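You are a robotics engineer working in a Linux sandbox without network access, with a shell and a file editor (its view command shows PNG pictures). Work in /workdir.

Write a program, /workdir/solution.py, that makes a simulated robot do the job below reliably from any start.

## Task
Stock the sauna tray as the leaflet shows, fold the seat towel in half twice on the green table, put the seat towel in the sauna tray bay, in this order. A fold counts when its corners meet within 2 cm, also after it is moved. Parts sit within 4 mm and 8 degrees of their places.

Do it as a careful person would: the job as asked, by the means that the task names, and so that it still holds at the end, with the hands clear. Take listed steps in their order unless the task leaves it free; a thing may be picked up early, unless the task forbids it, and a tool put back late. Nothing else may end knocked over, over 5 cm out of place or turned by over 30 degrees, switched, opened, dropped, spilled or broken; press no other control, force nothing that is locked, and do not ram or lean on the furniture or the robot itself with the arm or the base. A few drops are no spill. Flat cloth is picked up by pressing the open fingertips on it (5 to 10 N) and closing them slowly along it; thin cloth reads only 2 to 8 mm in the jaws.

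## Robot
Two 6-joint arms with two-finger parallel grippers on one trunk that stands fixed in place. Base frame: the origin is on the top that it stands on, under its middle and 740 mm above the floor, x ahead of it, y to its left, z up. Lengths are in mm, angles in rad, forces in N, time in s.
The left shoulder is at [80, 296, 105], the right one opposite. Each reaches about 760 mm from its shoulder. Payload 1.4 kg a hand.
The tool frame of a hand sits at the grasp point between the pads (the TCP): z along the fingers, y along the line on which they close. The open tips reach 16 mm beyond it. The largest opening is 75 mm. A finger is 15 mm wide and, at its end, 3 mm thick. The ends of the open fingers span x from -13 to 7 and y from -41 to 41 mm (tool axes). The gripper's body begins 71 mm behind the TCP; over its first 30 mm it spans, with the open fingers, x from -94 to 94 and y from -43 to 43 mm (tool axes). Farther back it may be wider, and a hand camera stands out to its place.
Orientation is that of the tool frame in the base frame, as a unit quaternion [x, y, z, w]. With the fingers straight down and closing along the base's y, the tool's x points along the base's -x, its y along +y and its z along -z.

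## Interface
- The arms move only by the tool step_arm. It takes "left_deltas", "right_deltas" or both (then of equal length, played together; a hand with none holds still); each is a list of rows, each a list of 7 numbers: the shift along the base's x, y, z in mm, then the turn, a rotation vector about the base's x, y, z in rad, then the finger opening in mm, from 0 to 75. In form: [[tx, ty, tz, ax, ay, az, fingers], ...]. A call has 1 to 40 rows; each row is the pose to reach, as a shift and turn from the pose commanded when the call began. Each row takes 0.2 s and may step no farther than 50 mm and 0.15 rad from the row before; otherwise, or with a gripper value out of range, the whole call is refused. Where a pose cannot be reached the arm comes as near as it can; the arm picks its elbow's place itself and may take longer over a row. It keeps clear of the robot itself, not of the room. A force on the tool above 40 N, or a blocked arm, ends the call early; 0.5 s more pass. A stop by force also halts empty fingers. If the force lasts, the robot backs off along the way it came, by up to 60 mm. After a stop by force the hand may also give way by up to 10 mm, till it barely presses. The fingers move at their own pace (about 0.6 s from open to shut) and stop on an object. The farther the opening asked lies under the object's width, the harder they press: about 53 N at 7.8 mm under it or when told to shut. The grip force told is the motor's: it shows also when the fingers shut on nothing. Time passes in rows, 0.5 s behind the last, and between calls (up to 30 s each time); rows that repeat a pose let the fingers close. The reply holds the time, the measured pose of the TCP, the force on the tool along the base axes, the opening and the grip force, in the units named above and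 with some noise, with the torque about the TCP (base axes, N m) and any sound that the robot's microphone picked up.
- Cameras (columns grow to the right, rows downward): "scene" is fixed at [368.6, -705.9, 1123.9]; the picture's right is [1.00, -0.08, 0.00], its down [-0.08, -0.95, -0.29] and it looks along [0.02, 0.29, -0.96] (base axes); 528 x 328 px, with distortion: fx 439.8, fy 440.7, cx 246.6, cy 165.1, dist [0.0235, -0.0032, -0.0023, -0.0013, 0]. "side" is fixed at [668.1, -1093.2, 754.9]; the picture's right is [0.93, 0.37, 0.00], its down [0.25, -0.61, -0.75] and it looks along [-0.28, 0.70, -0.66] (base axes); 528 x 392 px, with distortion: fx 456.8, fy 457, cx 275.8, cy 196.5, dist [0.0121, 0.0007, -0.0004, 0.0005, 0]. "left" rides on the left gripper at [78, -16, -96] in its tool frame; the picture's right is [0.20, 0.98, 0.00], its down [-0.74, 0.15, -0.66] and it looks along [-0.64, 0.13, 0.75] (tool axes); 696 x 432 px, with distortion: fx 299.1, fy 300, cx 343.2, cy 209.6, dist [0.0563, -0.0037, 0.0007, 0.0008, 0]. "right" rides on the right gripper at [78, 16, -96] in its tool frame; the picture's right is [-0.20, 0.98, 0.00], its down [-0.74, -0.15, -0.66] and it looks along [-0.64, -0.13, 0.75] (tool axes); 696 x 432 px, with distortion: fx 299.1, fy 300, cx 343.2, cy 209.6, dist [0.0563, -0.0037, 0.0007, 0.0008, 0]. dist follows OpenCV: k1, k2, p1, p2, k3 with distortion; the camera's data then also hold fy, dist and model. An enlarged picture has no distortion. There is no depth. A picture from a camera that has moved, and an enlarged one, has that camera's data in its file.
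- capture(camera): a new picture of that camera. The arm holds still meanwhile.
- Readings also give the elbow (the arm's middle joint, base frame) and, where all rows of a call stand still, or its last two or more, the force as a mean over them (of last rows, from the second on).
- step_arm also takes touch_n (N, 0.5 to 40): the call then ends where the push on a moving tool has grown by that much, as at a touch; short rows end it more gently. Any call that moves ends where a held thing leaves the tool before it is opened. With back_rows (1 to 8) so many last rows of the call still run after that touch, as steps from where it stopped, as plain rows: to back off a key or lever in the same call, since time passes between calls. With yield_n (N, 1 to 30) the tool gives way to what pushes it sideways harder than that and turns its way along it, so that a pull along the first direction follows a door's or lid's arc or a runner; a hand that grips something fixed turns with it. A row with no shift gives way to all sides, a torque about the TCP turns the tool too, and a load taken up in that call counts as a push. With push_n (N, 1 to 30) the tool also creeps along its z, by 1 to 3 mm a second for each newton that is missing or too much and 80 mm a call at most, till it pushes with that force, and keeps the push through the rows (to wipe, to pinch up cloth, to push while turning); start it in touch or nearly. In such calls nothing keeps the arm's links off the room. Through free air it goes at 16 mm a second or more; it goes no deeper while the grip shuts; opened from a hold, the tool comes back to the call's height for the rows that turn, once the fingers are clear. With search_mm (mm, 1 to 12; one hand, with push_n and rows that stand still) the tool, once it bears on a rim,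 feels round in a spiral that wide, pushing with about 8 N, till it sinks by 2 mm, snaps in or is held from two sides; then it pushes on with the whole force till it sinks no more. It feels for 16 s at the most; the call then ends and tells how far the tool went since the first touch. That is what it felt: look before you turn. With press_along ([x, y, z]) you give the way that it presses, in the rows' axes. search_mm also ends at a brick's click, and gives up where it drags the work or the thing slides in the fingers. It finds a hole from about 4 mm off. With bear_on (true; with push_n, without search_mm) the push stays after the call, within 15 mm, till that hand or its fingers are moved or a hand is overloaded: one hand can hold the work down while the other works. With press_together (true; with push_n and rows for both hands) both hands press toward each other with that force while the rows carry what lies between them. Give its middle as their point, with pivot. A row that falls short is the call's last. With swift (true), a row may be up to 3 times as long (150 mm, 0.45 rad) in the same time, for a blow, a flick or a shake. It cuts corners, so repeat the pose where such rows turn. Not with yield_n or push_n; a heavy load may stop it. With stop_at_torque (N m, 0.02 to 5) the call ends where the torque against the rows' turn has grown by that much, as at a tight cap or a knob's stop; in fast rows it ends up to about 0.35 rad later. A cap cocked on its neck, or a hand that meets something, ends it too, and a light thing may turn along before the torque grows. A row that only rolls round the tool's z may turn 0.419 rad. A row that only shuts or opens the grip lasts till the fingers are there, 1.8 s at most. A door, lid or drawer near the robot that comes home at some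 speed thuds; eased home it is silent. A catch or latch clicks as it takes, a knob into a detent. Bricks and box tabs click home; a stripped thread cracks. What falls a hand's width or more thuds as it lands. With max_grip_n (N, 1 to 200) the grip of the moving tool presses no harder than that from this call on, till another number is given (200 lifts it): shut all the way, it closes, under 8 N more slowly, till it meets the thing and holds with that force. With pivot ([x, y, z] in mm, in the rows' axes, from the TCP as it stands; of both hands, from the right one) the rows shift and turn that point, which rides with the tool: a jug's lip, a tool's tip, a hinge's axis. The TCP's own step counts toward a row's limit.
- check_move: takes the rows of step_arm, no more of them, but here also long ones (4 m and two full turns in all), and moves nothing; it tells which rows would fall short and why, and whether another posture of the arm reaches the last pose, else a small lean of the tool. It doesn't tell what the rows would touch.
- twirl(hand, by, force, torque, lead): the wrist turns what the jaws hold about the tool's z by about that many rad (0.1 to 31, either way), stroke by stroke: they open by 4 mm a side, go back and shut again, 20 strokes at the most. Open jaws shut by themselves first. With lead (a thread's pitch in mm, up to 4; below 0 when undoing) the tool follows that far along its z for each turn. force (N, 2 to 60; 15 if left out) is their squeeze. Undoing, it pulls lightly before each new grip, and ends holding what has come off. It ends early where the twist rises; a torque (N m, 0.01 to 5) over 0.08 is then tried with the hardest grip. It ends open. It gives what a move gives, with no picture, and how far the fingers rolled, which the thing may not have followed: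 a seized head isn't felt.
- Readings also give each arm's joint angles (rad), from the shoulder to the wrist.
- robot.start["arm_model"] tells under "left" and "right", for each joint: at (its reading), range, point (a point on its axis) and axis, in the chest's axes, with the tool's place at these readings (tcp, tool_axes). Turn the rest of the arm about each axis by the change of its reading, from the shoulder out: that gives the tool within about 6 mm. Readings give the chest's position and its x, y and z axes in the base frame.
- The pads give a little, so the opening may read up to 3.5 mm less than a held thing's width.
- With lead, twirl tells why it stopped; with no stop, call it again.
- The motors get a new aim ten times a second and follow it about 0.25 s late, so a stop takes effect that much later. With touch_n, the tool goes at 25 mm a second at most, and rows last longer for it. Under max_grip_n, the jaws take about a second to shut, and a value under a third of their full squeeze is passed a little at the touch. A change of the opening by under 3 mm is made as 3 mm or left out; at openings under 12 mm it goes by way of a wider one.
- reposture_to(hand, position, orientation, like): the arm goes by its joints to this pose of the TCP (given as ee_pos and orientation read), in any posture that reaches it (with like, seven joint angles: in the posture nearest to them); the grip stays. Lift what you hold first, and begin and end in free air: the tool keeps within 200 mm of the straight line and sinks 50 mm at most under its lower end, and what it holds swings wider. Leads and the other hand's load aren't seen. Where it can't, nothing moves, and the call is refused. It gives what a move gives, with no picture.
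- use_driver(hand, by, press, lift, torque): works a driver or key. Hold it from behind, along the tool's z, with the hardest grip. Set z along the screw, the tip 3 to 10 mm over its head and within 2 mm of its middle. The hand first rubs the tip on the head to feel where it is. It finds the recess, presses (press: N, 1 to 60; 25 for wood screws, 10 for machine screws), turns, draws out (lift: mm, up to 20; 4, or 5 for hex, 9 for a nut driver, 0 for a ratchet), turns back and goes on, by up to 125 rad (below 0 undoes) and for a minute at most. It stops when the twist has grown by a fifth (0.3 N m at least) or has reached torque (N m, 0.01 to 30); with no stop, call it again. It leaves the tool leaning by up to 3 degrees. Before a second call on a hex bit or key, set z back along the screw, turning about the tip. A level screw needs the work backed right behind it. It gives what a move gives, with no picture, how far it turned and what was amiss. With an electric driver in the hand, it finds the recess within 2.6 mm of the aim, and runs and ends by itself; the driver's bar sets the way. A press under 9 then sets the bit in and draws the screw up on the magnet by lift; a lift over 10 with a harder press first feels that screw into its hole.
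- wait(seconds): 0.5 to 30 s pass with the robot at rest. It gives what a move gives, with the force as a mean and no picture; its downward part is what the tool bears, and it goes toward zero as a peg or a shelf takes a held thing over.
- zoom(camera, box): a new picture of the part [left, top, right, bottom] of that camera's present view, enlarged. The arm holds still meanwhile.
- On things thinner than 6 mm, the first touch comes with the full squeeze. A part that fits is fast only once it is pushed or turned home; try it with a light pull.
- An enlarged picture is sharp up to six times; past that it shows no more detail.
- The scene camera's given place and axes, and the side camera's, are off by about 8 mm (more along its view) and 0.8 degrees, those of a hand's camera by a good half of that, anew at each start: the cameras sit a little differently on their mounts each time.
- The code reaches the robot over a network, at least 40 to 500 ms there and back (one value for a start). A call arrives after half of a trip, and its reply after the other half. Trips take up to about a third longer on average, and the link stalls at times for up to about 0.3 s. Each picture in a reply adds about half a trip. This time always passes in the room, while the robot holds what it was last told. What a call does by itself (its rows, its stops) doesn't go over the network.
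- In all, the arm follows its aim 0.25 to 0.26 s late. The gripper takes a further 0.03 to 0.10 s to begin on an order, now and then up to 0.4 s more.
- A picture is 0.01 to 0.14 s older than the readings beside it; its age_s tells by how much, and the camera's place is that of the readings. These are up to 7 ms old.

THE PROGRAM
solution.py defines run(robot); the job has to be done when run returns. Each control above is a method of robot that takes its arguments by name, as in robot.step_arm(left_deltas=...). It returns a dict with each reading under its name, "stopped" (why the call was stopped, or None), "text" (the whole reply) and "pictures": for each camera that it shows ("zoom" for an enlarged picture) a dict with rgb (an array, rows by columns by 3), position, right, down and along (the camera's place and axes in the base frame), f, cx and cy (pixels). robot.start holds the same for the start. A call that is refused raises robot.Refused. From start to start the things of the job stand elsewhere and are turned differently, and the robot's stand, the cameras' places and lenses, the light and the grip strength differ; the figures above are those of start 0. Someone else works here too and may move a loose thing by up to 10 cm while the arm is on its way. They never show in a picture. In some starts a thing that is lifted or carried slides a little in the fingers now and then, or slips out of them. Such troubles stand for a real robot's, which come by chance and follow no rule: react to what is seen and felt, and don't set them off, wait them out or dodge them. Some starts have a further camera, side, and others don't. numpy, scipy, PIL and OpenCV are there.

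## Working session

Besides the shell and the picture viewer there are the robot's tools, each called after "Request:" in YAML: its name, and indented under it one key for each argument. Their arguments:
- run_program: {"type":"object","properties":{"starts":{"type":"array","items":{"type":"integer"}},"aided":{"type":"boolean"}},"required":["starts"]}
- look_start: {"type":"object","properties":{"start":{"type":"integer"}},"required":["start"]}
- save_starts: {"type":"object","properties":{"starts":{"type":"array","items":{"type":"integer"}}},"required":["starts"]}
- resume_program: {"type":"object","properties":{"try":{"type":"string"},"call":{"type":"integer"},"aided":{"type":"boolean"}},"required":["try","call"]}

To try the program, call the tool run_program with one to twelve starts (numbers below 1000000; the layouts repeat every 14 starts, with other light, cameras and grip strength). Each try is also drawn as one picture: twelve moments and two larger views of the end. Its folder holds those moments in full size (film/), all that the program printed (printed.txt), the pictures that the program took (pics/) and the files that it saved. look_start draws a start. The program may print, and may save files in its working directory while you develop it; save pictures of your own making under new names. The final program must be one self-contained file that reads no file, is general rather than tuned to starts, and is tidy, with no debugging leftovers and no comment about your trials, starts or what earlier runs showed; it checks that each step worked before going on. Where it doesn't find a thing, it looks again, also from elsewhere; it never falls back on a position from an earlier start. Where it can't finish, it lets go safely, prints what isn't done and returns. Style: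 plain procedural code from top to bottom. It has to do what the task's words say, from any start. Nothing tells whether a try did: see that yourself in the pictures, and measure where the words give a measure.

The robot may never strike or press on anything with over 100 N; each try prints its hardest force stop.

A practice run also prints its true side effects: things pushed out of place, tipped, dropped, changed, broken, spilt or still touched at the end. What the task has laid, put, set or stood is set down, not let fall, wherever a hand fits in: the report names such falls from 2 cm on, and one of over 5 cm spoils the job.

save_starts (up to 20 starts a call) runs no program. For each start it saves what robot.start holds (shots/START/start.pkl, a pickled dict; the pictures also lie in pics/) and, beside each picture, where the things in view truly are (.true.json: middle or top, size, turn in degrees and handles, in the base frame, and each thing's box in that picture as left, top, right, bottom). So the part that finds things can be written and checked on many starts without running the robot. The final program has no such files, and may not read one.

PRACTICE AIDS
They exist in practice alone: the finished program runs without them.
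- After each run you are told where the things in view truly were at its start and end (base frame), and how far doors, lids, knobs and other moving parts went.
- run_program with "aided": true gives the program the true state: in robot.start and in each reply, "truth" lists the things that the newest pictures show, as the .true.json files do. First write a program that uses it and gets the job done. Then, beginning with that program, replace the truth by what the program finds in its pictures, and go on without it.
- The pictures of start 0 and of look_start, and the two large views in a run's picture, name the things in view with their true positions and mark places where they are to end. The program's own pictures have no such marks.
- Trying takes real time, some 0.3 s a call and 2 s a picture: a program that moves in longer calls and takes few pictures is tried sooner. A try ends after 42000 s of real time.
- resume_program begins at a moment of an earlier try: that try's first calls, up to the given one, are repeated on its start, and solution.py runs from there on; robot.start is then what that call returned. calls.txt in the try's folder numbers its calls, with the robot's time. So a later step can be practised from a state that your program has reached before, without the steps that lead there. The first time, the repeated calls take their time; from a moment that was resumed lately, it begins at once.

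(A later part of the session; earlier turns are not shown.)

```bash
cd /workdir && ls && wc -l dev/src/*.py && ls dev runs
```

```text
dev
pics
runs
shots
solution.py
start0
tmp
  124 dev/src/10_geometry.py
   28 dev/src/15_body.py
  137 dev/src/20_things.py
  204 dev/src/30_vision.py
  134 dev/src/40_arms.py
  102 dev/src/50_planning.py
  242 dev/src/60_survey.py
  142 dev/src/70_grasps.py
 1113 total
dev:
calfit.py
exp1.py
exp2.py
exp3.py
explib.py
gripview.py
kin.py
load.py
mont.py
src
t1.py
t10.py
t11.py
t12.py
t13.py
t14.py
t2.py
t3.py
t4.py
t5.py
t6.py
t7.py
t8.py
t9.py
vis0.py

runs:
002_start3
003_start3
004_start3
005_start3
006_start3
007_start3
008_start3
009_start0
009_start12
009_start15
009_start22
009_start37
009_start4
```

```bash
cd /workdir && cat dev/src/10_geometry.py dev/src/15_body.py dev/src/20_things.py
```

```text
"""Stock the sauna tray, fold the seat towel in half twice and lay it in the tray's bay.

Lengths are in mm, angles in rad. A pose is a 4 x 4 matrix; most helpers also take stacks of them.
"""
from types import SimpleNamespace

import cv2
import numpy as np
from numpy.linalg import inv, norm
from scipy.optimize import least_squares
from scipy.spatial.transform import Rotation


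# ---------------------------------------------------------------- poses

def turn(axis, angle):
    """A rotation about x, y or z (axis 0, 1 or 2)."""
    angle = np.asarray(angle, float)
    i, j = (axis + 1) % 3, (axis + 2) % 3
    T = np.zeros(angle.shape + (4, 4))
    T[..., axis, axis] = T[..., 3, 3] = 1
    T[..., i, i] = T[..., j, j] = np.cos(angle)
    T[..., j, i] = np.sin(angle)
    T[..., i, j] = -np.sin(angle)
    return T


def shift(x, y, z):
    point = np.stack(np.broadcast_arrays(x, y, z), -1)
    T = np.tile(np.eye(4), point.shape[:-1] + (1, 1))
    T[..., :3, 3] = point
    return T


def to_pose(vector):
    """The pose for a shift and a rotation vector."""
    vector = np.asarray(vector, float)
    T = shift(vector[..., 0], vector[..., 1], vector[..., 2])
    T[..., :3, :3] = Rotation.from_rotvec(vector[..., 3:].reshape(-1, 3)).as_matrix().reshape(T[..., :3, :3].shape)
    return T


def to_vector(T):
    rotation = Rotation.from_matrix(T[..., :3, :3].reshape(-1, 3, 3)).as_rotvec()
    return np.concatenate([T[..., :3, 3], rotation.reshape(T.shape[:-2] + (3,))], -1)


def apply(T, points):
    return points @ np.swapaxes(T[..., :3, :3], -1, -2) + T[..., None, :3, 3]


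def unit(vector):
    return vector / np.maximum(norm(vector, axis=-1, keepdims=True), 1e-9)


def heading(vector):
    return np.arctan2(vector[..., 1], vector[..., 0])


def grid(*axes):
    """Every combination of the given values, one in a row."""
    return np.stack(np.meshgrid(*axes, indexing="ij"), -1).reshape(-1, len(axes)).astype(float)


def blend(start, end, steps):
    """Poses on the straight line from start to end, both included."""
    share = np.linspace(0, 1, steps + 1)[:, None]
    poses = to_pose(share * to_vector(inv(start) @ end))
    return start @ poses


# ---------------------------------------------------------------- the arms

SIDE = {"left": -1.0, "right": 1.0}
JOINT_LOW = np.array([-2.583, -1.536, 0.5, -1.536, 0.1, -2.059])
JOINT_HIGH = np.array([3.019, 2.059, 3.054, 1.536, 3.04, 2.059])
UPPER_ARM, FOREARM, WRIST_DROP, TOOL_OFFSET = 264.0, (245.0, 60.0), 74.0, (44.0, 166.3)
DOWN = turn(1, np.pi)


def arm_foot(hand):
    return np.array([60.0, -300.0 * SIDE[hand], 105.0])


def links(hand, q):
    """The poses of upper arm, forearm, wrist and tool for the joint angles q."""
    side = SIDE[hand]
    upper = shift(*arm_foot(hand)) @ turn(2, side * q[..., 0]) @ shift(20, 0, 0) @ turn(1, q[..., 1])
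    fore = upper @ shift(0, 0, UPPER_ARM) @ turn(1, q[..., 2] - np.pi / 2)
    wrist = fore @ shift(FOREARM[0], 0, FOREARM[1]) @ turn(1, q[..., 3] - np.pi / 2)
    tool = wrist @ shift(0, 0, -WRIST_DROP) @ turn(0, side * (np.pi / 2 - q[..., 4])) @ turn(2, -side * q[..., 5])
    return upper, fore, wrist, tool @ shift(-TOOL_OFFSET[0], 0, -TOOL_OFFSET[1]) @ DOWN


def inverse_kinematics(hand, T):
    """The elbow-up joint angles for a tool pose; NaN where it is out of reach."""
    side = SIDE[hand]
    wrist = T[..., :3, :] @ np.array([-TOOL_OFFSET[0], 0, -TOOL_OFFSET[1], 1]) - arm_foot(hand)
    yaw = heading(wrist)
    M = turn(2, -yaw) @ T @ DOWN
    pitch = np.arctan2(M[..., 0, 2], M[..., 2, 2])
    sway = np.arcsin(np.clip(M[..., 1, 2], -1, 1))
    roll = np.arctan2(M[..., 1, 0], M[..., 1, 1])
    out = norm(wrist[..., :2], axis=-1) - 20 + WRIST_DROP * np.sin(pitch)
    up = wrist[..., 2] + WRIST_DROP * np.cos(pitch)
    fore = norm(FOREARM)
    cosine = (out ** 2 + up ** 2 - UPPER_ARM ** 2 - fore ** 2) / (2 * UPPER_ARM * fore)
    bend = np.arccos(np.where(abs(cosine) < 1, cosine, np.nan))
    shoulder = np.arctan2(out, up) - np.arctan2(fore * np.sin(bend), UPPER_ARM + fore * np.cos(bend))
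    elbow = bend + np.arctan2(FOREARM[1], FOREARM[0])
    return np.stack([side * yaw, shoulder, elbow, pitch - shoulder - elbow + np.pi,
                     np.pi / 2 + side * sway, -side * roll], -1)


def joint_room(q):
    """How far the joints stay from their limits."""
    return np.nan_to_num(np.minimum(q - JOINT_LOW, JOINT_HIGH - q).min(-1), nan=-1.0)


def tool_at(point, yaw, tilt, roll=0.0):
    """Fingers down at a point, tipped forward by tilt towards the heading yaw, then rolled."""
    point = np.asarray(point, float)
    place = shift(point[..., 0], point[..., 1], point[..., 2])
    return place @ turn(2, yaw) @ turn(1, -np.asarray(tilt)) @ turn(2, roll) @ DOWN


def spheres(start, end, count):
    """Rows of centre and radius along a line."""
    return np.linspace(start, end, count, dtype=float)


def moved(T, balls):
    centres = apply(T, balls[:, :3])
    return np.concatenate([centres, np.broadcast_to(balls[:, 3:], centres.shape[:-1] + (1,))], -1)


def hand_spheres(hand, opening):
    """The convex pieces of a hand in its tool frame, each as rows of centre and radius."""
    slices = [(14, -8, 2, 3), (4, -16, 3, 3), (-8, -27, 5, 4), (-22, -39, 7, 4), (-38, -56, 10, 4), (-55, -82, 13, 4)]
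    finger = [spheres((7 - r, opening / 2 + r, z, r), (back + r, opening / 2 + r, z, r), n) for z, back, r, n in slices]
    fingers = [np.vstack(rows) * [1, side, 1, 1] for side in (-1, 1) for rows in (finger[:4], finger[3:])]
    rail = np.c_[grid(np.linspace(-82, -7, 4), np.linspace(-31, 31, 4), [-82]), np.full(16, 15)]
    motor = np.vstack([spheres((-44, 0, -112, 32), (-44, 0, -170, 38), 4), spheres((-80, -14, -108, 17), (-80, 14, -108, 17), 2)])
    camera = np.array([[86, 17 * SIDE[hand], -110, 20.0]])
    return fingers + [rail, motor, camera, spheres((-10, 0, -125, 8), (75, 14 * SIDE[hand], -122, 8), 7)]


# Upper arm, forearm and wrist in their own frames, and the foot that they stand on.
LINK_SPHERES = [spheres((0, 0, 0, 48), (0, 0, UPPER_ARM, 45), 7),
                np.vstack([spheres((0, 0, 0, 45), (60, 0, 60, 42), 3), spheres((100, 0, 60, 38), (245, 0, 60, 40), 5)]),
                np.vstack([spheres((0, 0, 0, 40), (65, 0, -WRIST_DROP, 40), 4), [[25, 0, -WRIST_DROP, 38]]])]
FOOT_SPHERES = spheres((0, 0, -75, 55), (0, 0, 0, 55), 3)


# ---------------------------------------------------------------- the things

# Colours relative to the table's green: log(red / green), log(blue / green), log(brightness).
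COLOURS = {
    "table": (0.0, 0.0, 0.0),
    "brown glass": (0.5, -0.14, -0.5),
    "black": (0.27, 0.17, -0.65),
    "white": (0.14, 0.23, 0.6),
    "label": (0.17, 0.13, 0.45),
    "blue": (-0.29, 0.67, 0.1),
    "green": (-0.31, -0.33, -0.2),
    "yellow": (0.32, -0.84, 0.17),
    "orange": (0.5, -0.74, -0.16),
    "brown cap": (0.59, -0.23, -0.25),
    "soap": (0.32, 0.09, -0.72),
    "wood": (0.26, -0.04, 0.48),
    "bristle": (0.2, 0.03, 0.22),
    "pink": (0.82, 0.42, 0.33),
    "stone": (0.16, 0.19, 0.14),
    "insert": (0.35, 0.1, -0.38),
    "tray": (0.49, -0.16, 0.05),
    "paper": (0.15, 0.22, 0.7),
    "wall": (0.82, 0.09, -0.3),
}
ROUGH = {"stone": True, "bristle": True, "wood": False}
GREY = np.array([0.15, 0.22], np.float32)
COLOUR_INDEX = {name: i for i, name in enumerate(COLOURS)}


def rounded_box(size, radius):
    """Vertices of an upright box with rounded edges."""
    size = np.array(size, float)
    directions = unit(grid([0, 0.5, 1], [0, 0.5, 1], [0, 0.5, 1])[1:])
    corner = size / 2 - radius + radius * directions
    return np.vstack([corner * sign for sign in grid([-1, 1], [-1, 1], [-1, 1])]) + [0, 0, size[2] / 2]


def rings(profile, count=48):
    """Vertices of a solid of revolution, from its (radius, height) pairs."""
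    angle = np.arange(count) * 2 * np.pi / count
    return np.vstack([np.c_[r * np.cos(angle), r * np.sin(angle), np.full(count, z)] for r, z in profile])


def box_skin(size, paint, step):
    """Rows of point, normal, area and colour that cover an upright box."""
    rows = []
    for axis in range(3):
        counts = [1 if i == axis else max(2, round(size[i] / step)) for i in range(3)]
        face = grid(*[(np.arange(n) + 0.5) / n - 0.5 for n in counts]) * size + [0, 0, size[2] / 2]
        area = np.prod(size) / size[axis] / len(face)
        for normal in (np.eye(3)[axis], -np.eye(3)[axis]):
            rows += [[*p, *normal, area, COLOUR_INDEX[paint(*p)]] for p in face + normal * size[axis] / 2]
    return np.array(rows)


def box_thing(size, radius, paint, step, **more):
    return SimpleNamespace(size=np.array(size, float), round=False, pieces=[rounded_box(size, radius)], edges=None,
                           skin=box_skin(size, paint, step), **more)


def box_part(size, radius, paint, pocket, turns):
    """A box-shaped part; turns are the headings in its pocket that look the same."""
    return box_thing(size, radius, paint, 7, pocket=pocket, turns=np.array(turns))


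def bottle_part(width, height, body, cap, pocket):
    r, neck, shoulder, label = width / 2, height - 16.0, height - 28.0, (height - 72.0, height - 42.0)
    bands = [(0, 0, r, 0, body), (r, 0, r, label[0], body), (r, label[0], r, label[1], "label"),
             (r, label[1], r, shoulder, body), (r, shoulder, 10, neck, body),
             (10, neck, 10, height, cap), (10, height, 0, height, cap)]
    rows = []
    for r0, z0, r1, z1, colour in bands:
        length = np.hypot(r1 - r0, z1 - z0)
        count = int(np.ceil(length / 10))
        for share, angle in grid((np.arange(count) + 0.5) / count, np.arange(10) * np.pi / 5):
            radius, out = r0 + share * (r1 - r0), np.array([np.cos(angle), np.sin(angle)])
            rows.append([*radius * out, z0 + share * (z1 - z0), *out * (z1 - z0) / length, (r0 - r1) / length,
                         radius * np.pi / 5 * length / count, COLOUR_INDEX[colour]])
    pieces = [rings([(r - 1, 0), (r, 1), (r, shoulder), (10, neck)]), rings([(10, neck), (10, height)])]
    return SimpleNamespace(size=np.array([width, width, height], float), round=True, pieces=pieces, edges=None,
                           skin=np.array(rows), pocket=pocket, turns=np.arange(24) * np.pi / 12)


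def timer_paint(x, y, z):
    if y > -8.9 or abs(x) > 5 or not 42 < z < 123:
        return "wood"
    return "pink" if z < 77 else "white"


# The parts in the order of the leaflet's steps, each with its pocket in the tray's frame.
PARTS = {
    "pumice stone": box_part((42, 20, 75), 5, lambda x, y, z: "stone", (-95.6, -87), (0, np.pi)),
    "nail brush": box_part((34, 24, 85), 2, lambda x, y, z: "wood" if y > 0 else "bristle", (-32.3, -87), (0,)),
    "soap": box_part((50, 24, 70), 4, lambda x, y, z: "soap", (92.3, -87), (0, np.pi)),
    "sand timer": box_part((30, 18, 130), 2, timer_paint, (26, -87), (0,)),
    "tar bottle": bottle_part(38, 113, "brown glass", "black", (98.5, -147)),
    "birch bottle": bottle_part(29, 98, "green", "yellow", (33, -147)),
    "honey bottle": bottle_part(41, 80, "orange", "brown cap", (-30.3, -147)),
    "lotion bottle": bottle_part(34, 103, "white", "blue", (-96.5, -147)),
}
PARTS["nail brush"].pieces = [rounded_box((34, 12, 85), 3) + [0, 6, 0], rounded_box((29.5, 12, 81), 1) + [0, -6, 2]]

# The tray's frame: origin under its middle, y from the pockets towards the bay.
TRAY_SIZE, TRAY_FLOOR, BAY_SIZE, BAY_MIDDLE = (270.0, 360.0, 30.0), 5.0, (256.0, 235.0), (0.0, 55.5)


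def edge_line(start, end, step):
    """Rows of point and direction along a straight edge."""
    start, end = np.array(start, float), np.array(end, float)
    count = max(2, int(norm(end - start) / step))
    share = (np.arange(count)[:, None] + 0.5) / count
    return np.c_[start + share * (end - start), np.tile(unit(end - start), (count, 1))]


def edge_frame(x, y, z, width, depth, step):
    corners = np.array([[-1, -1, 0], [1, -1, 0], [1, 1, 0], [-1, 1, 0]]) * [width / 2, depth / 2, 0] + [x, y, z]
    return np.vstack([edge_line(corners[i - 1], corners[i], step) for i in range(4)])


def tray_edges():
    """The tray's rim and the mouths of its pockets, which are 2 mm wider than their parts."""
    width, depth, top = TRAY_SIZE
    rows = [edge_frame(0, 0, top, width, depth, 8), edge_frame(*BAY_MIDDLE, top, *BAY_SIZE, 8)]
    for part in PARTS.values():
        if part.round:
            mouth = rings([(part.size[0] / 2 + 1, 0)], 28)
            rows.append(np.c_[mouth + [*part.pocket, top], np.cross([0, 0, 1], unit(mouth))])
        else:
            rows.append(edge_frame(*part.pocket, top, *part.size[:2] + 2, 4))
    return np.vstack(rows)


TRAY = box_thing(TRAY_SIZE, 0, lambda x, y, z: "insert" if y < -62 else "tray", 25)
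TRAY.edges = tray_edges()
LEAFLET, LEAFLET_LEAN = box_thing((420, 2, 297), 0, lambda x, y, z: "paper", 35), -0.47
```

```bash
cd /workdir && cat dev/src/30_vision.py dev/src/40_arms.py
```

```text
# ---------------------------------------------------------------- pictures

def make_view(picture):
    """A picture without distortion, with its lens, its given pose and its colours relative to the table's."""
    lens = np.array([[picture["f"], 0, picture["cx"]], [0, picture.get("fy", picture["f"]), picture["cy"]], [0, 0, 1]])
    rgb, hidden = picture["rgb"].astype(np.float32), np.zeros(picture["rgb"].shape[:2], np.uint8)
    if "dist" in picture:
        maps = cv2.initUndistortRectifyMap(lens, np.array(picture["dist"], float), None, lens, hidden.shape[::-1], cv2.CV_32FC1)
        rgb = cv2.remap(rgb, *maps, cv2.INTER_LINEAR, borderMode=cv2.BORDER_REPLICATE)
        hidden = cv2.remap(hidden, *maps, cv2.INTER_NEAREST, borderValue=1)
    rgb = cv2.GaussianBlur(rgb, (0, 0), 0.7)
    pose = shift(*picture["position"])
    pose[:3, :3] = Rotation.from_matrix(np.array([picture["right"], picture["down"], picture["along"]]).T).as_matrix()
    log = np.log(rgb + 8)
    colour = np.dstack([log[..., 0] - log[..., 1], log[..., 2] - log[..., 1], log.mean(2)])
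    green = (colour[..., 0] < -0.06) & (colour[..., 1] < -0.12) & (colour[..., 2] > 3.6)
    colour -= np.median(colour[green], 0) if green.mean() > 0.01 else np.array([-0.2, -0.3, 4.8], np.float32)
    return SimpleNamespace(rgb=rgb, lens=lens, pose=pose, colour=colour, size=np.array(rgb.shape[1::-1]),
                           hidden=hidden, floor=-np.inf, likeness={}, scale=lens[0, 0] / (abs(pose[2, 3]) + 100))


def to_pixels(view, points):
    """Pixels of points that are given in the camera's frame."""
    return points[..., :2] / np.maximum(points[..., 2:], 1) * view.lens.diagonal()[:2] + view.lens[:2, 2]


def project(view, points):
    return to_pixels(view, apply(inv(view.pose), np.asarray(points, float)))


def unproject(view, pixels, height):
    """Where the pixels' rays meet a level plane."""
    flat = (np.asarray(pixels, float) - view.lens[:2, 2]) / view.lens.diagonal()[:2]
    rays = np.concatenate([flat, np.ones_like(flat[..., :1])], -1) @ view.pose[:3, :3].T
    return view.pose[:3, 3] + rays * (height - view.pose[2, 3]) / np.minimum(rays[..., 2:], -1e-3)


def sample(image, pixels, outside=0):
    if not pixels.size:
        return np.zeros(pixels.shape[:-1] + image.shape[2:])
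    rows = pixels.reshape(-1, pixels.shape[-2], 2).astype(np.float32)
    values = [cv2.remap(image, block, None, cv2.INTER_LINEAR, borderValue=(outside,) * 4)
              for block in np.split(rows, range(30000, len(rows), 30000))]
    return np.concatenate(values).reshape(pixels.shape[:-1] + image.shape[2:])


def hide(view, points):
    """Mark the picture as covered by the convex body with these vertices."""
    local = apply(inv(view.pose), points)
    if (local[:, 2] > 5).sum() > 2:
        hull = cv2.convexHull(np.clip(to_pixels(view, local[local[:, 2] > 5]), -9000, 9000).astype(np.int32))
        cv2.fillConvexPoly(view.hidden, hull, 1)
        cv2.polylines(view.hidden, [hull], True, 1, 3)


def in_sight(view, pixels):
    return sample(view.hidden.astype(np.float32), pixels, 1) < 0.01


def roughness(view):
    """From 0 to 1, how speckled or ribbed the picture is within a few millimetres of each pixel."""
    light = np.uint8(np.clip(128 + 60 * view.colour[..., 2], 0, 255))
    size = 2 * int(min(4.5 * view.scale, 12)) + 1
    ripple = cv2.medianBlur(cv2.absdiff(light, cv2.medianBlur(light, size)), size)
    return np.clip((ripple.astype(np.float32) - 1) / 3, 0, 1)


def likeness(view, name):
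    """From 0 to 1, how much each pixel looks like the named colour in any light or shade."""
    if name not in view.likeness:
        target = np.array(COLOURS[name], np.float32)
        spread = 0.07 + 0.22 * norm(target[:2] - GREY)
        off = (view.colour - target) / np.float32([spread, spread, 0.5])
        if norm(target[:2] - GREY) < 0.2:
            off[..., 0] *= np.where(off[..., 0] > 0, 0.5, 1)
        view.likeness[name] = 1 / (1 + ((off ** 2).sum(2) / 3) ** 2)
        if name in ROUGH and view.scale > 0.9:
            view.likeness[name] *= 1 - 0.6 * abs(roughness(view) - ROUGH[name])
    return view.likeness[name]


def colour_scores(view, thing, poses, thinning=1):
    """For each pose, how well the thing's colours are found inside its outline and not round it."""
    if not 0 < len(poses) <= 3000:
        blocks = [colour_scores(view, thing, poses[i:i + 3000], thinning) for i in range(0, len(poses), 3000)]
        return np.concatenate([np.zeros(0), *blocks])
    skin = thing.skin[np.random.default_rng(0).permutation(len(thing.skin))[::thinning]]
    colours = skin[:, 7].astype(int)
    maps = {i: likeness(view, list(COLOURS)[i]) for i in set(colours)}
    local = inv(view.pose) @ poses
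    points = apply(local, skin[:, :3])
    pixels = to_pixels(view, points)
    normals = skin[:, 3:6] @ np.swapaxes(local[:, :3, :3], 1, 2)
    facing = np.maximum(-(normals * unit(points)).sum(-1), 0) * skin[:, 6]
    seen = facing * in_sight(view, pixels)
    areas = np.array([(0.4 * facing + 0.6 * seen)[:, colours == i].sum(1) + 1 for i in maps])
    matches = np.array([(sample(maps[i], pixels[:, colours == i]) * seen[:, colours == i]).sum(1) for i in maps])
    inside = (matches / areas ** 0.6).sum(0) / (areas ** 0.4).sum(0)

    outward = rings([(1, 0)], 12)[:, :2]
    extreme = np.take_along_axis(pixels, (pixels @ outward.T).argmax(1)[..., None], 1)
    margin = np.sqrt(thinning ** 0.5 * skin[:, 6].mean()) * view.lens[0, 0] / np.maximum(points[:, :1, 2:], 20)
    ring = extreme + margin * outward
    ring = np.hstack([ring + share * (np.roll(ring, 1, 1) - ring) for share in (0, 0.25, 0.5, 0.75)])
    same = np.max(list(maps.values()), 0) * (1 - view.hidden)
    return inside - 0.6 * sample(same, ring, 0.2).mean(1)


def outline(view, thing, pose):
    """Rows of point and direction, in the thing's frame, along the edges that it shows in the view."""
    if thing.edges is not None:
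        return thing.edges
    local = inv(view.pose) @ pose
    flat = [to_pixels(view, apply(local, piece)).astype(np.float32) for piece in thing.pieces]
    hulls = [cv2.convexHull(pixels, returnPoints=False)[:, 0] for pixels in flat]
    rows = []
    for i, piece in enumerate(thing.pieces):
        loop = piece[np.r_[hulls[i], hulls[i][0]]]
        along = np.r_[0, np.cumsum(norm(np.diff(to_pixels(view, apply(local, loop)), axis=0), axis=1))]
        at = np.linspace(0, along[-1], 120 if i == 0 else 40, endpoint=False)
        points = np.stack([np.interp(at, along, axis) for axis in loop.T], 1)
        directions = unit(np.diff(loop, axis=0))[np.searchsorted(along, at, "right") - 1]
        others = [flat[j][hulls[j]] for j in range(len(flat)) if j != i]
        free = [all(cv2.pointPolygonTest(other, (float(u), float(v)), True) < -1 for other in others)
                for u, v in to_pixels(view, apply(local, points))]
        rows.append(np.c_[points, directions][free])
    rows = np.vstack(rows)
    return rows[apply(pose, rows[:, :3])[:, 2] > view.floor]


def edge_pixels(view, edges, pose):
    """The edges' pixels and their unit directions along and across."""
    pixels = project(view, apply(pose, edges[:, :3]))
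    along = unit(project(view, apply(pose, edges[:, :3] + 0.1 * edges[:, 3:])) - pixels)
    return pixels, along, along[:, ::-1] * [1, -1]


def edge_scores(view, edges, poses, blur):
    """For poses close to the first, how well their edges fall on the picture's."""
    image = cv2.GaussianBlur(np.log(view.rgb + 12), (0, 0), blur)
    gx, gy = blur * cv2.Sobel(image, -1, 1, 0), blur * cv2.Sobel(image, -1, 0, 1)
    xx, xy, yy = (gx * gx).sum(2), (gx * gy).sum(2), (gy * gy).sum(2)
    field = np.dstack([xx - yy, 2 * xy]) * ((1 - view.hidden) / (xx + yy + 0.3))[..., None]
    angle = 2 * heading(edge_pixels(view, edges, poses[0])[2])
    found = sample(field, project(view, apply(poses, edges[:, :3])))
    return (found[..., 0] @ np.cos(angle) + found[..., 1] @ np.sin(angle)) / len(edges)


def fit_edges(view, thing, pose, expected, doubt, reach):
    """Move a pose till the thing's edges lie on the picture's, searching about reach pixels across them.

    Gives the pose, the information that the picture holds about it, and the share of the edges
    in sight that was found.
    """
    for width in np.geomspace(reach, 1, 10):
        edges = outline(view, thing, pose)
        pixels, along, across = edge_pixels(view, edges, pose)
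        steps = np.arange(-2.5 * width - 1.5, 2.5 * width + 1.6, 0.5)
        lines = pixels[:, None] + across[:, None] * steps[:, None]
        profile = sum(sample(view.rgb, lines + k * along[:, None]) for k in (-2, 0, 2)) / 3
        change, grey = profile[:, 2:] - profile[:, :-2], unit(profile[:, 1:-1] + 8)
        lighter = (change * grey).sum(2, keepdims=True)
        slope = np.hypot(lighter[..., 0], 2 * norm(change - lighter * grey, axis=2)) / np.sqrt(profile.mean((1, 2)) + 10)[:, None]
        before, middle, after = slope[:, :-2], slope[:, 1:-1], slope[:, 2:]
        peaks = (middle >= before) * (middle >= after) * np.sqrt(middle) * np.exp(-0.5 * (steps[2:-2] / width) ** 2)
        best = np.arange(len(edges)), peaks.argmax(1)
        bend = np.minimum(before[best] - 2 * middle[best] + after[best], -1e-6)
        offset = steps[2:-2][best[1]] + np.clip(0.25 * (before[best] - after[best]) / bend, -0.5, 0.5)
        seen = in_sight(view, lines[:, [0, -1]]).all(1)
        weight = seen * (peaks[best] > 0) * np.minimum(middle[best] / 0.7, 1) ** 2 / (1 + (1.5 * offset / width) ** 2)
        nudged = project(view, apply(pose @ to_pose(np.eye(6) * 1e-4), edges[:, :3]))
        jacobian = ((nudged - pixels) * across).sum(-1).T / 1e-4
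        information = jacobian.T @ (jacobian * weight[:, None]) / width
        pull = jacobian.T @ (weight * offset) / width - inv(doubt) @ to_vector(inv(expected) @ pose)
        pose = pose @ to_pose(np.linalg.solve(information + inv(doubt), pull))
    return pose, information, weight.sum() / max(seen.sum(), 20)


def doubt_about(pose, centre, shifts, turns):
    """The covariance, in the pose's frame, of shifts along and turns about the axes of the pose centre."""
    spread = np.r_[np.broadcast_to(shifts, 3), np.broadcast_to(turns, 3)]
    moves = to_vector(inv(pose) @ centre @ to_pose(np.diag(spread) * 1e-3) @ inv(centre) @ pose) * 1e3
    return moves.T @ moves


DRAWS = np.vstack([np.zeros(6), np.random.default_rng(0).normal(size=(399, 6))])


def locate(view, thing, expected, doubt):
    """Find a thing near its expected pose; doubt is that pose's covariance in its own frame."""
    pose, spread = expected, np.linalg.cholesky(doubt + 1e-10 * np.eye(6))
    for scale in (1.4, 0.7, 0.35, 0.2):
        poses = pose @ to_pose(scale * np.roll(DRAWS, int(scale * 10), 1) @ spread.T)
        cost = (to_vector(inv(expected) @ poses) @ inv(spread).T) ** 2
        pose = poses[(colour_scores(view, thing, poses) - 0.004 * cost.sum(1)).argmax()]
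    if thing.edges is not None:
        for scale, blur in ((0.3, 4), (0.15, 3), (0.07, 2)):
            poses = pose @ to_pose(scale * np.vstack([np.roll(DRAWS, k, 1) for k in range(3)]) @ spread.T)
            pose = poses[edge_scores(view, thing.edges, poses, blur).argmax()]
    pose, information, share = fit_edges(view, thing, pose, expected, doubt + 1e-10 * np.eye(6), 4)
    return SimpleNamespace(pose=pose, information=information, share=share,
                           colour=colour_scores(view, thing, pose[None])[0])


# ---------------------------------------------------------------- the real arms and their cameras

class Trouble(Exception):
    """A step did not work."""


# An arm's errors: offsets of its six joints, a shift of its foot, and shift and turn of its camera on the mount.
ERROR_SPREAD = np.r_[[0.012] * 3, [0.04] * 3, [4] * 3, 4, 4, 7, [0.008] * 3]
MID_POSTURE = np.array([-0.2, 0.07, 1.73, 1.34, 1.57, -0.2])


def foot_shift(hand, errors):
    """The foot's shift, reckoned so that the joints' offsets leave the tool in place in the middle of its reach."""
    drift = links(hand, MID_POSTURE + errors[:6])[3] - links(hand, MID_POSTURE)[3]
    return shift(*errors[6:9] - drift[:3, 3])


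def true_links(job, hand, q):
    errors = job.arms[hand].errors
    return foot_shift(hand, errors) @ np.array(links(hand, q + errors[:6]))


def joints_for(job, hand, T):
    """The joint readings at which the tool truly has this pose."""
    errors = job.arms[hand].errors
    return inverse_kinematics(hand, inv(foot_shift(hand, errors)) @ T) - errors[:6]


def joints_now(job, hand):
    return np.delete(job.reading[hand + "_joint angles"], 2)


def tool_now(job, hand):
    return true_links(job, hand, joints_now(job, hand))[3]


def mount(job, hand):
    return job.arms[hand].mount @ to_pose(job.arms[hand].errors[9:])


def gap(job, hand):
    return job.reading[hand + "_finger_gap"]


def body_now(job, hand):
    """The convex pieces of an arm as it stands."""
    *arm, tool = true_links(job, hand, joints_now(job, hand))
    pieces = [moved(T, balls) for T, balls in zip(arm, LINK_SPHERES)] + [moved(shift(*arm_foot(hand)), FOOT_SPHERES)]
    return [moved(tool, balls) for balls in hand_spheres(hand, gap(job, hand))] + pieces


def play(job, paths, openings=None, **options):
    """Run paths of joint readings, one row for each posture. Gives why they were stopped, if they were."""
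    count = len(next(iter(paths.values())))
    for first in range(0, count, 20):
        rows = {}
        for hand, path in paths.items():
            start, poses = links(hand, joints_now(job, hand))[3], links(hand, path[first:first + 20])[3]
            fingers = np.broadcast_to((openings or {}).get(hand, job.arms[hand].opening), count)[first:first + 20]
            rows[hand + "_deltas"] = np.c_[poses[:, :3, 3] - start[:3, 3], to_vector(poses @ inv(start))[:, 3:], fingers].tolist()
            job.arms[hand].opening = fingers[-1]
        job.reading = job.robot.step_arm(**rows, **options)
        if job.reading["stopped"]:
            return job.reading["stopped"]
    return None


def paced(paths, step):
    """The paths in as many even rows as it takes for no tool to go faster than step in a row."""
    length = 0
    for hand, path in paths.items():
        poses = links(hand, path)[3]
        moves = to_vector(inv(poses[:-1]) @ poses[1:])
        turns = np.maximum(norm(moves[:, 3:], axis=1), 0.7 * abs(np.diff(path, axis=0)).max(1))
        length = np.maximum(length, np.maximum(norm(moves[:, :3], axis=1), 320 * turns) + 1e-6)
    along = np.r_[0, np.cumsum(length)]
    at = np.linspace(0, along[-1], int(along[-1] / step) + 2)[1:]
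    return {hand: np.stack([np.interp(at, along, joint) for joint in path.T], 1) for hand, path in paths.items()}


def straight(job, hand, *goals):
    """The joint path that takes the tool along straight lines through these poses."""
    corners = [tool_now(job, hand), *goals]
    path = joints_for(job, hand, np.vstack([blend(a, b, 12) for a, b in zip(corners, corners[1:])]))
    if joint_room(path).min() < 0:
        raise Trouble(f"the {hand} hand can't reach along its way")
    return path


def follow(job, paths, step=30, openings=None):
    """Go along joint paths on which nothing should be met."""
    stopped = play(job, paced(paths, step), openings)
    if stopped:
        raise Trouble(f"the arm was stopped ({stopped})")


def settle(job, hand, goal, tolerance=0.8, tries=4):
    """Make up for the joints' friction till the tool stands at the goal."""
    for _ in range(tries):
        error = to_vector(inv(goal) @ tool_now(job, hand))
        if max(norm(error[:3]), 80 * norm(error[3:])) < tolerance:
            break
        follow(job, {hand: straight(job, hand, goal)}, 15)


def set_fingers(job, hand, openings, **options):
    openings = np.atleast_1d(openings)
    return play(job, {hand: np.tile(joints_now(job, hand), (len(openings), 1))}, {hand: openings}, **options)


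def look(job, camera, points=None):
    """A view from a camera, enlarged on the points if there are any, with its true pose and the robot masked out."""
    if points is None:
        view = make_view(job.robot.capture(camera=camera)["pictures"][camera])
    else:
        whole = job.cameras[camera]
        whole.pose = job.scene_pose if camera == "scene" else tool_now(job, camera) @ mount(job, camera)
        pixels = np.clip(project(whole, points), 0, whole.size)
        half = whole.size / 2 * np.clip((np.ptp(pixels, axis=0) / whole.size).max(), 1 / 6, 1)
        middle = np.clip((pixels.min(0) + pixels.max(0)) / 2, half, whole.size - half)
        box = np.clip(np.r_[middle - half, middle + half], 0, np.tile(whole.size, 2)).tolist()
        view = make_view(job.robot.zoom(camera=camera, box=box)["pictures"]["zoom"])
    view.pose = job.scene_pose if camera == "scene" else tool_now(job, camera) @ mount(job, camera)
    if points is not None:
        view.scale = view.lens[0, 0] / norm(np.mean(points, 0) - view.pose[:3, 3])
    directions = unit(grid(*[(-1, 0, 1)] * 3))
    for hand in SIDE:
        pieces = body_now(job, hand)
        for balls in pieces[:5] if hand == camera else pieces:
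            margin = 1.5 if hand == camera else 10
            hide(view, (balls[:, None, :3] + (balls[:, None, 3:] + margin) * directions).reshape(-1, 3))
    return view
```

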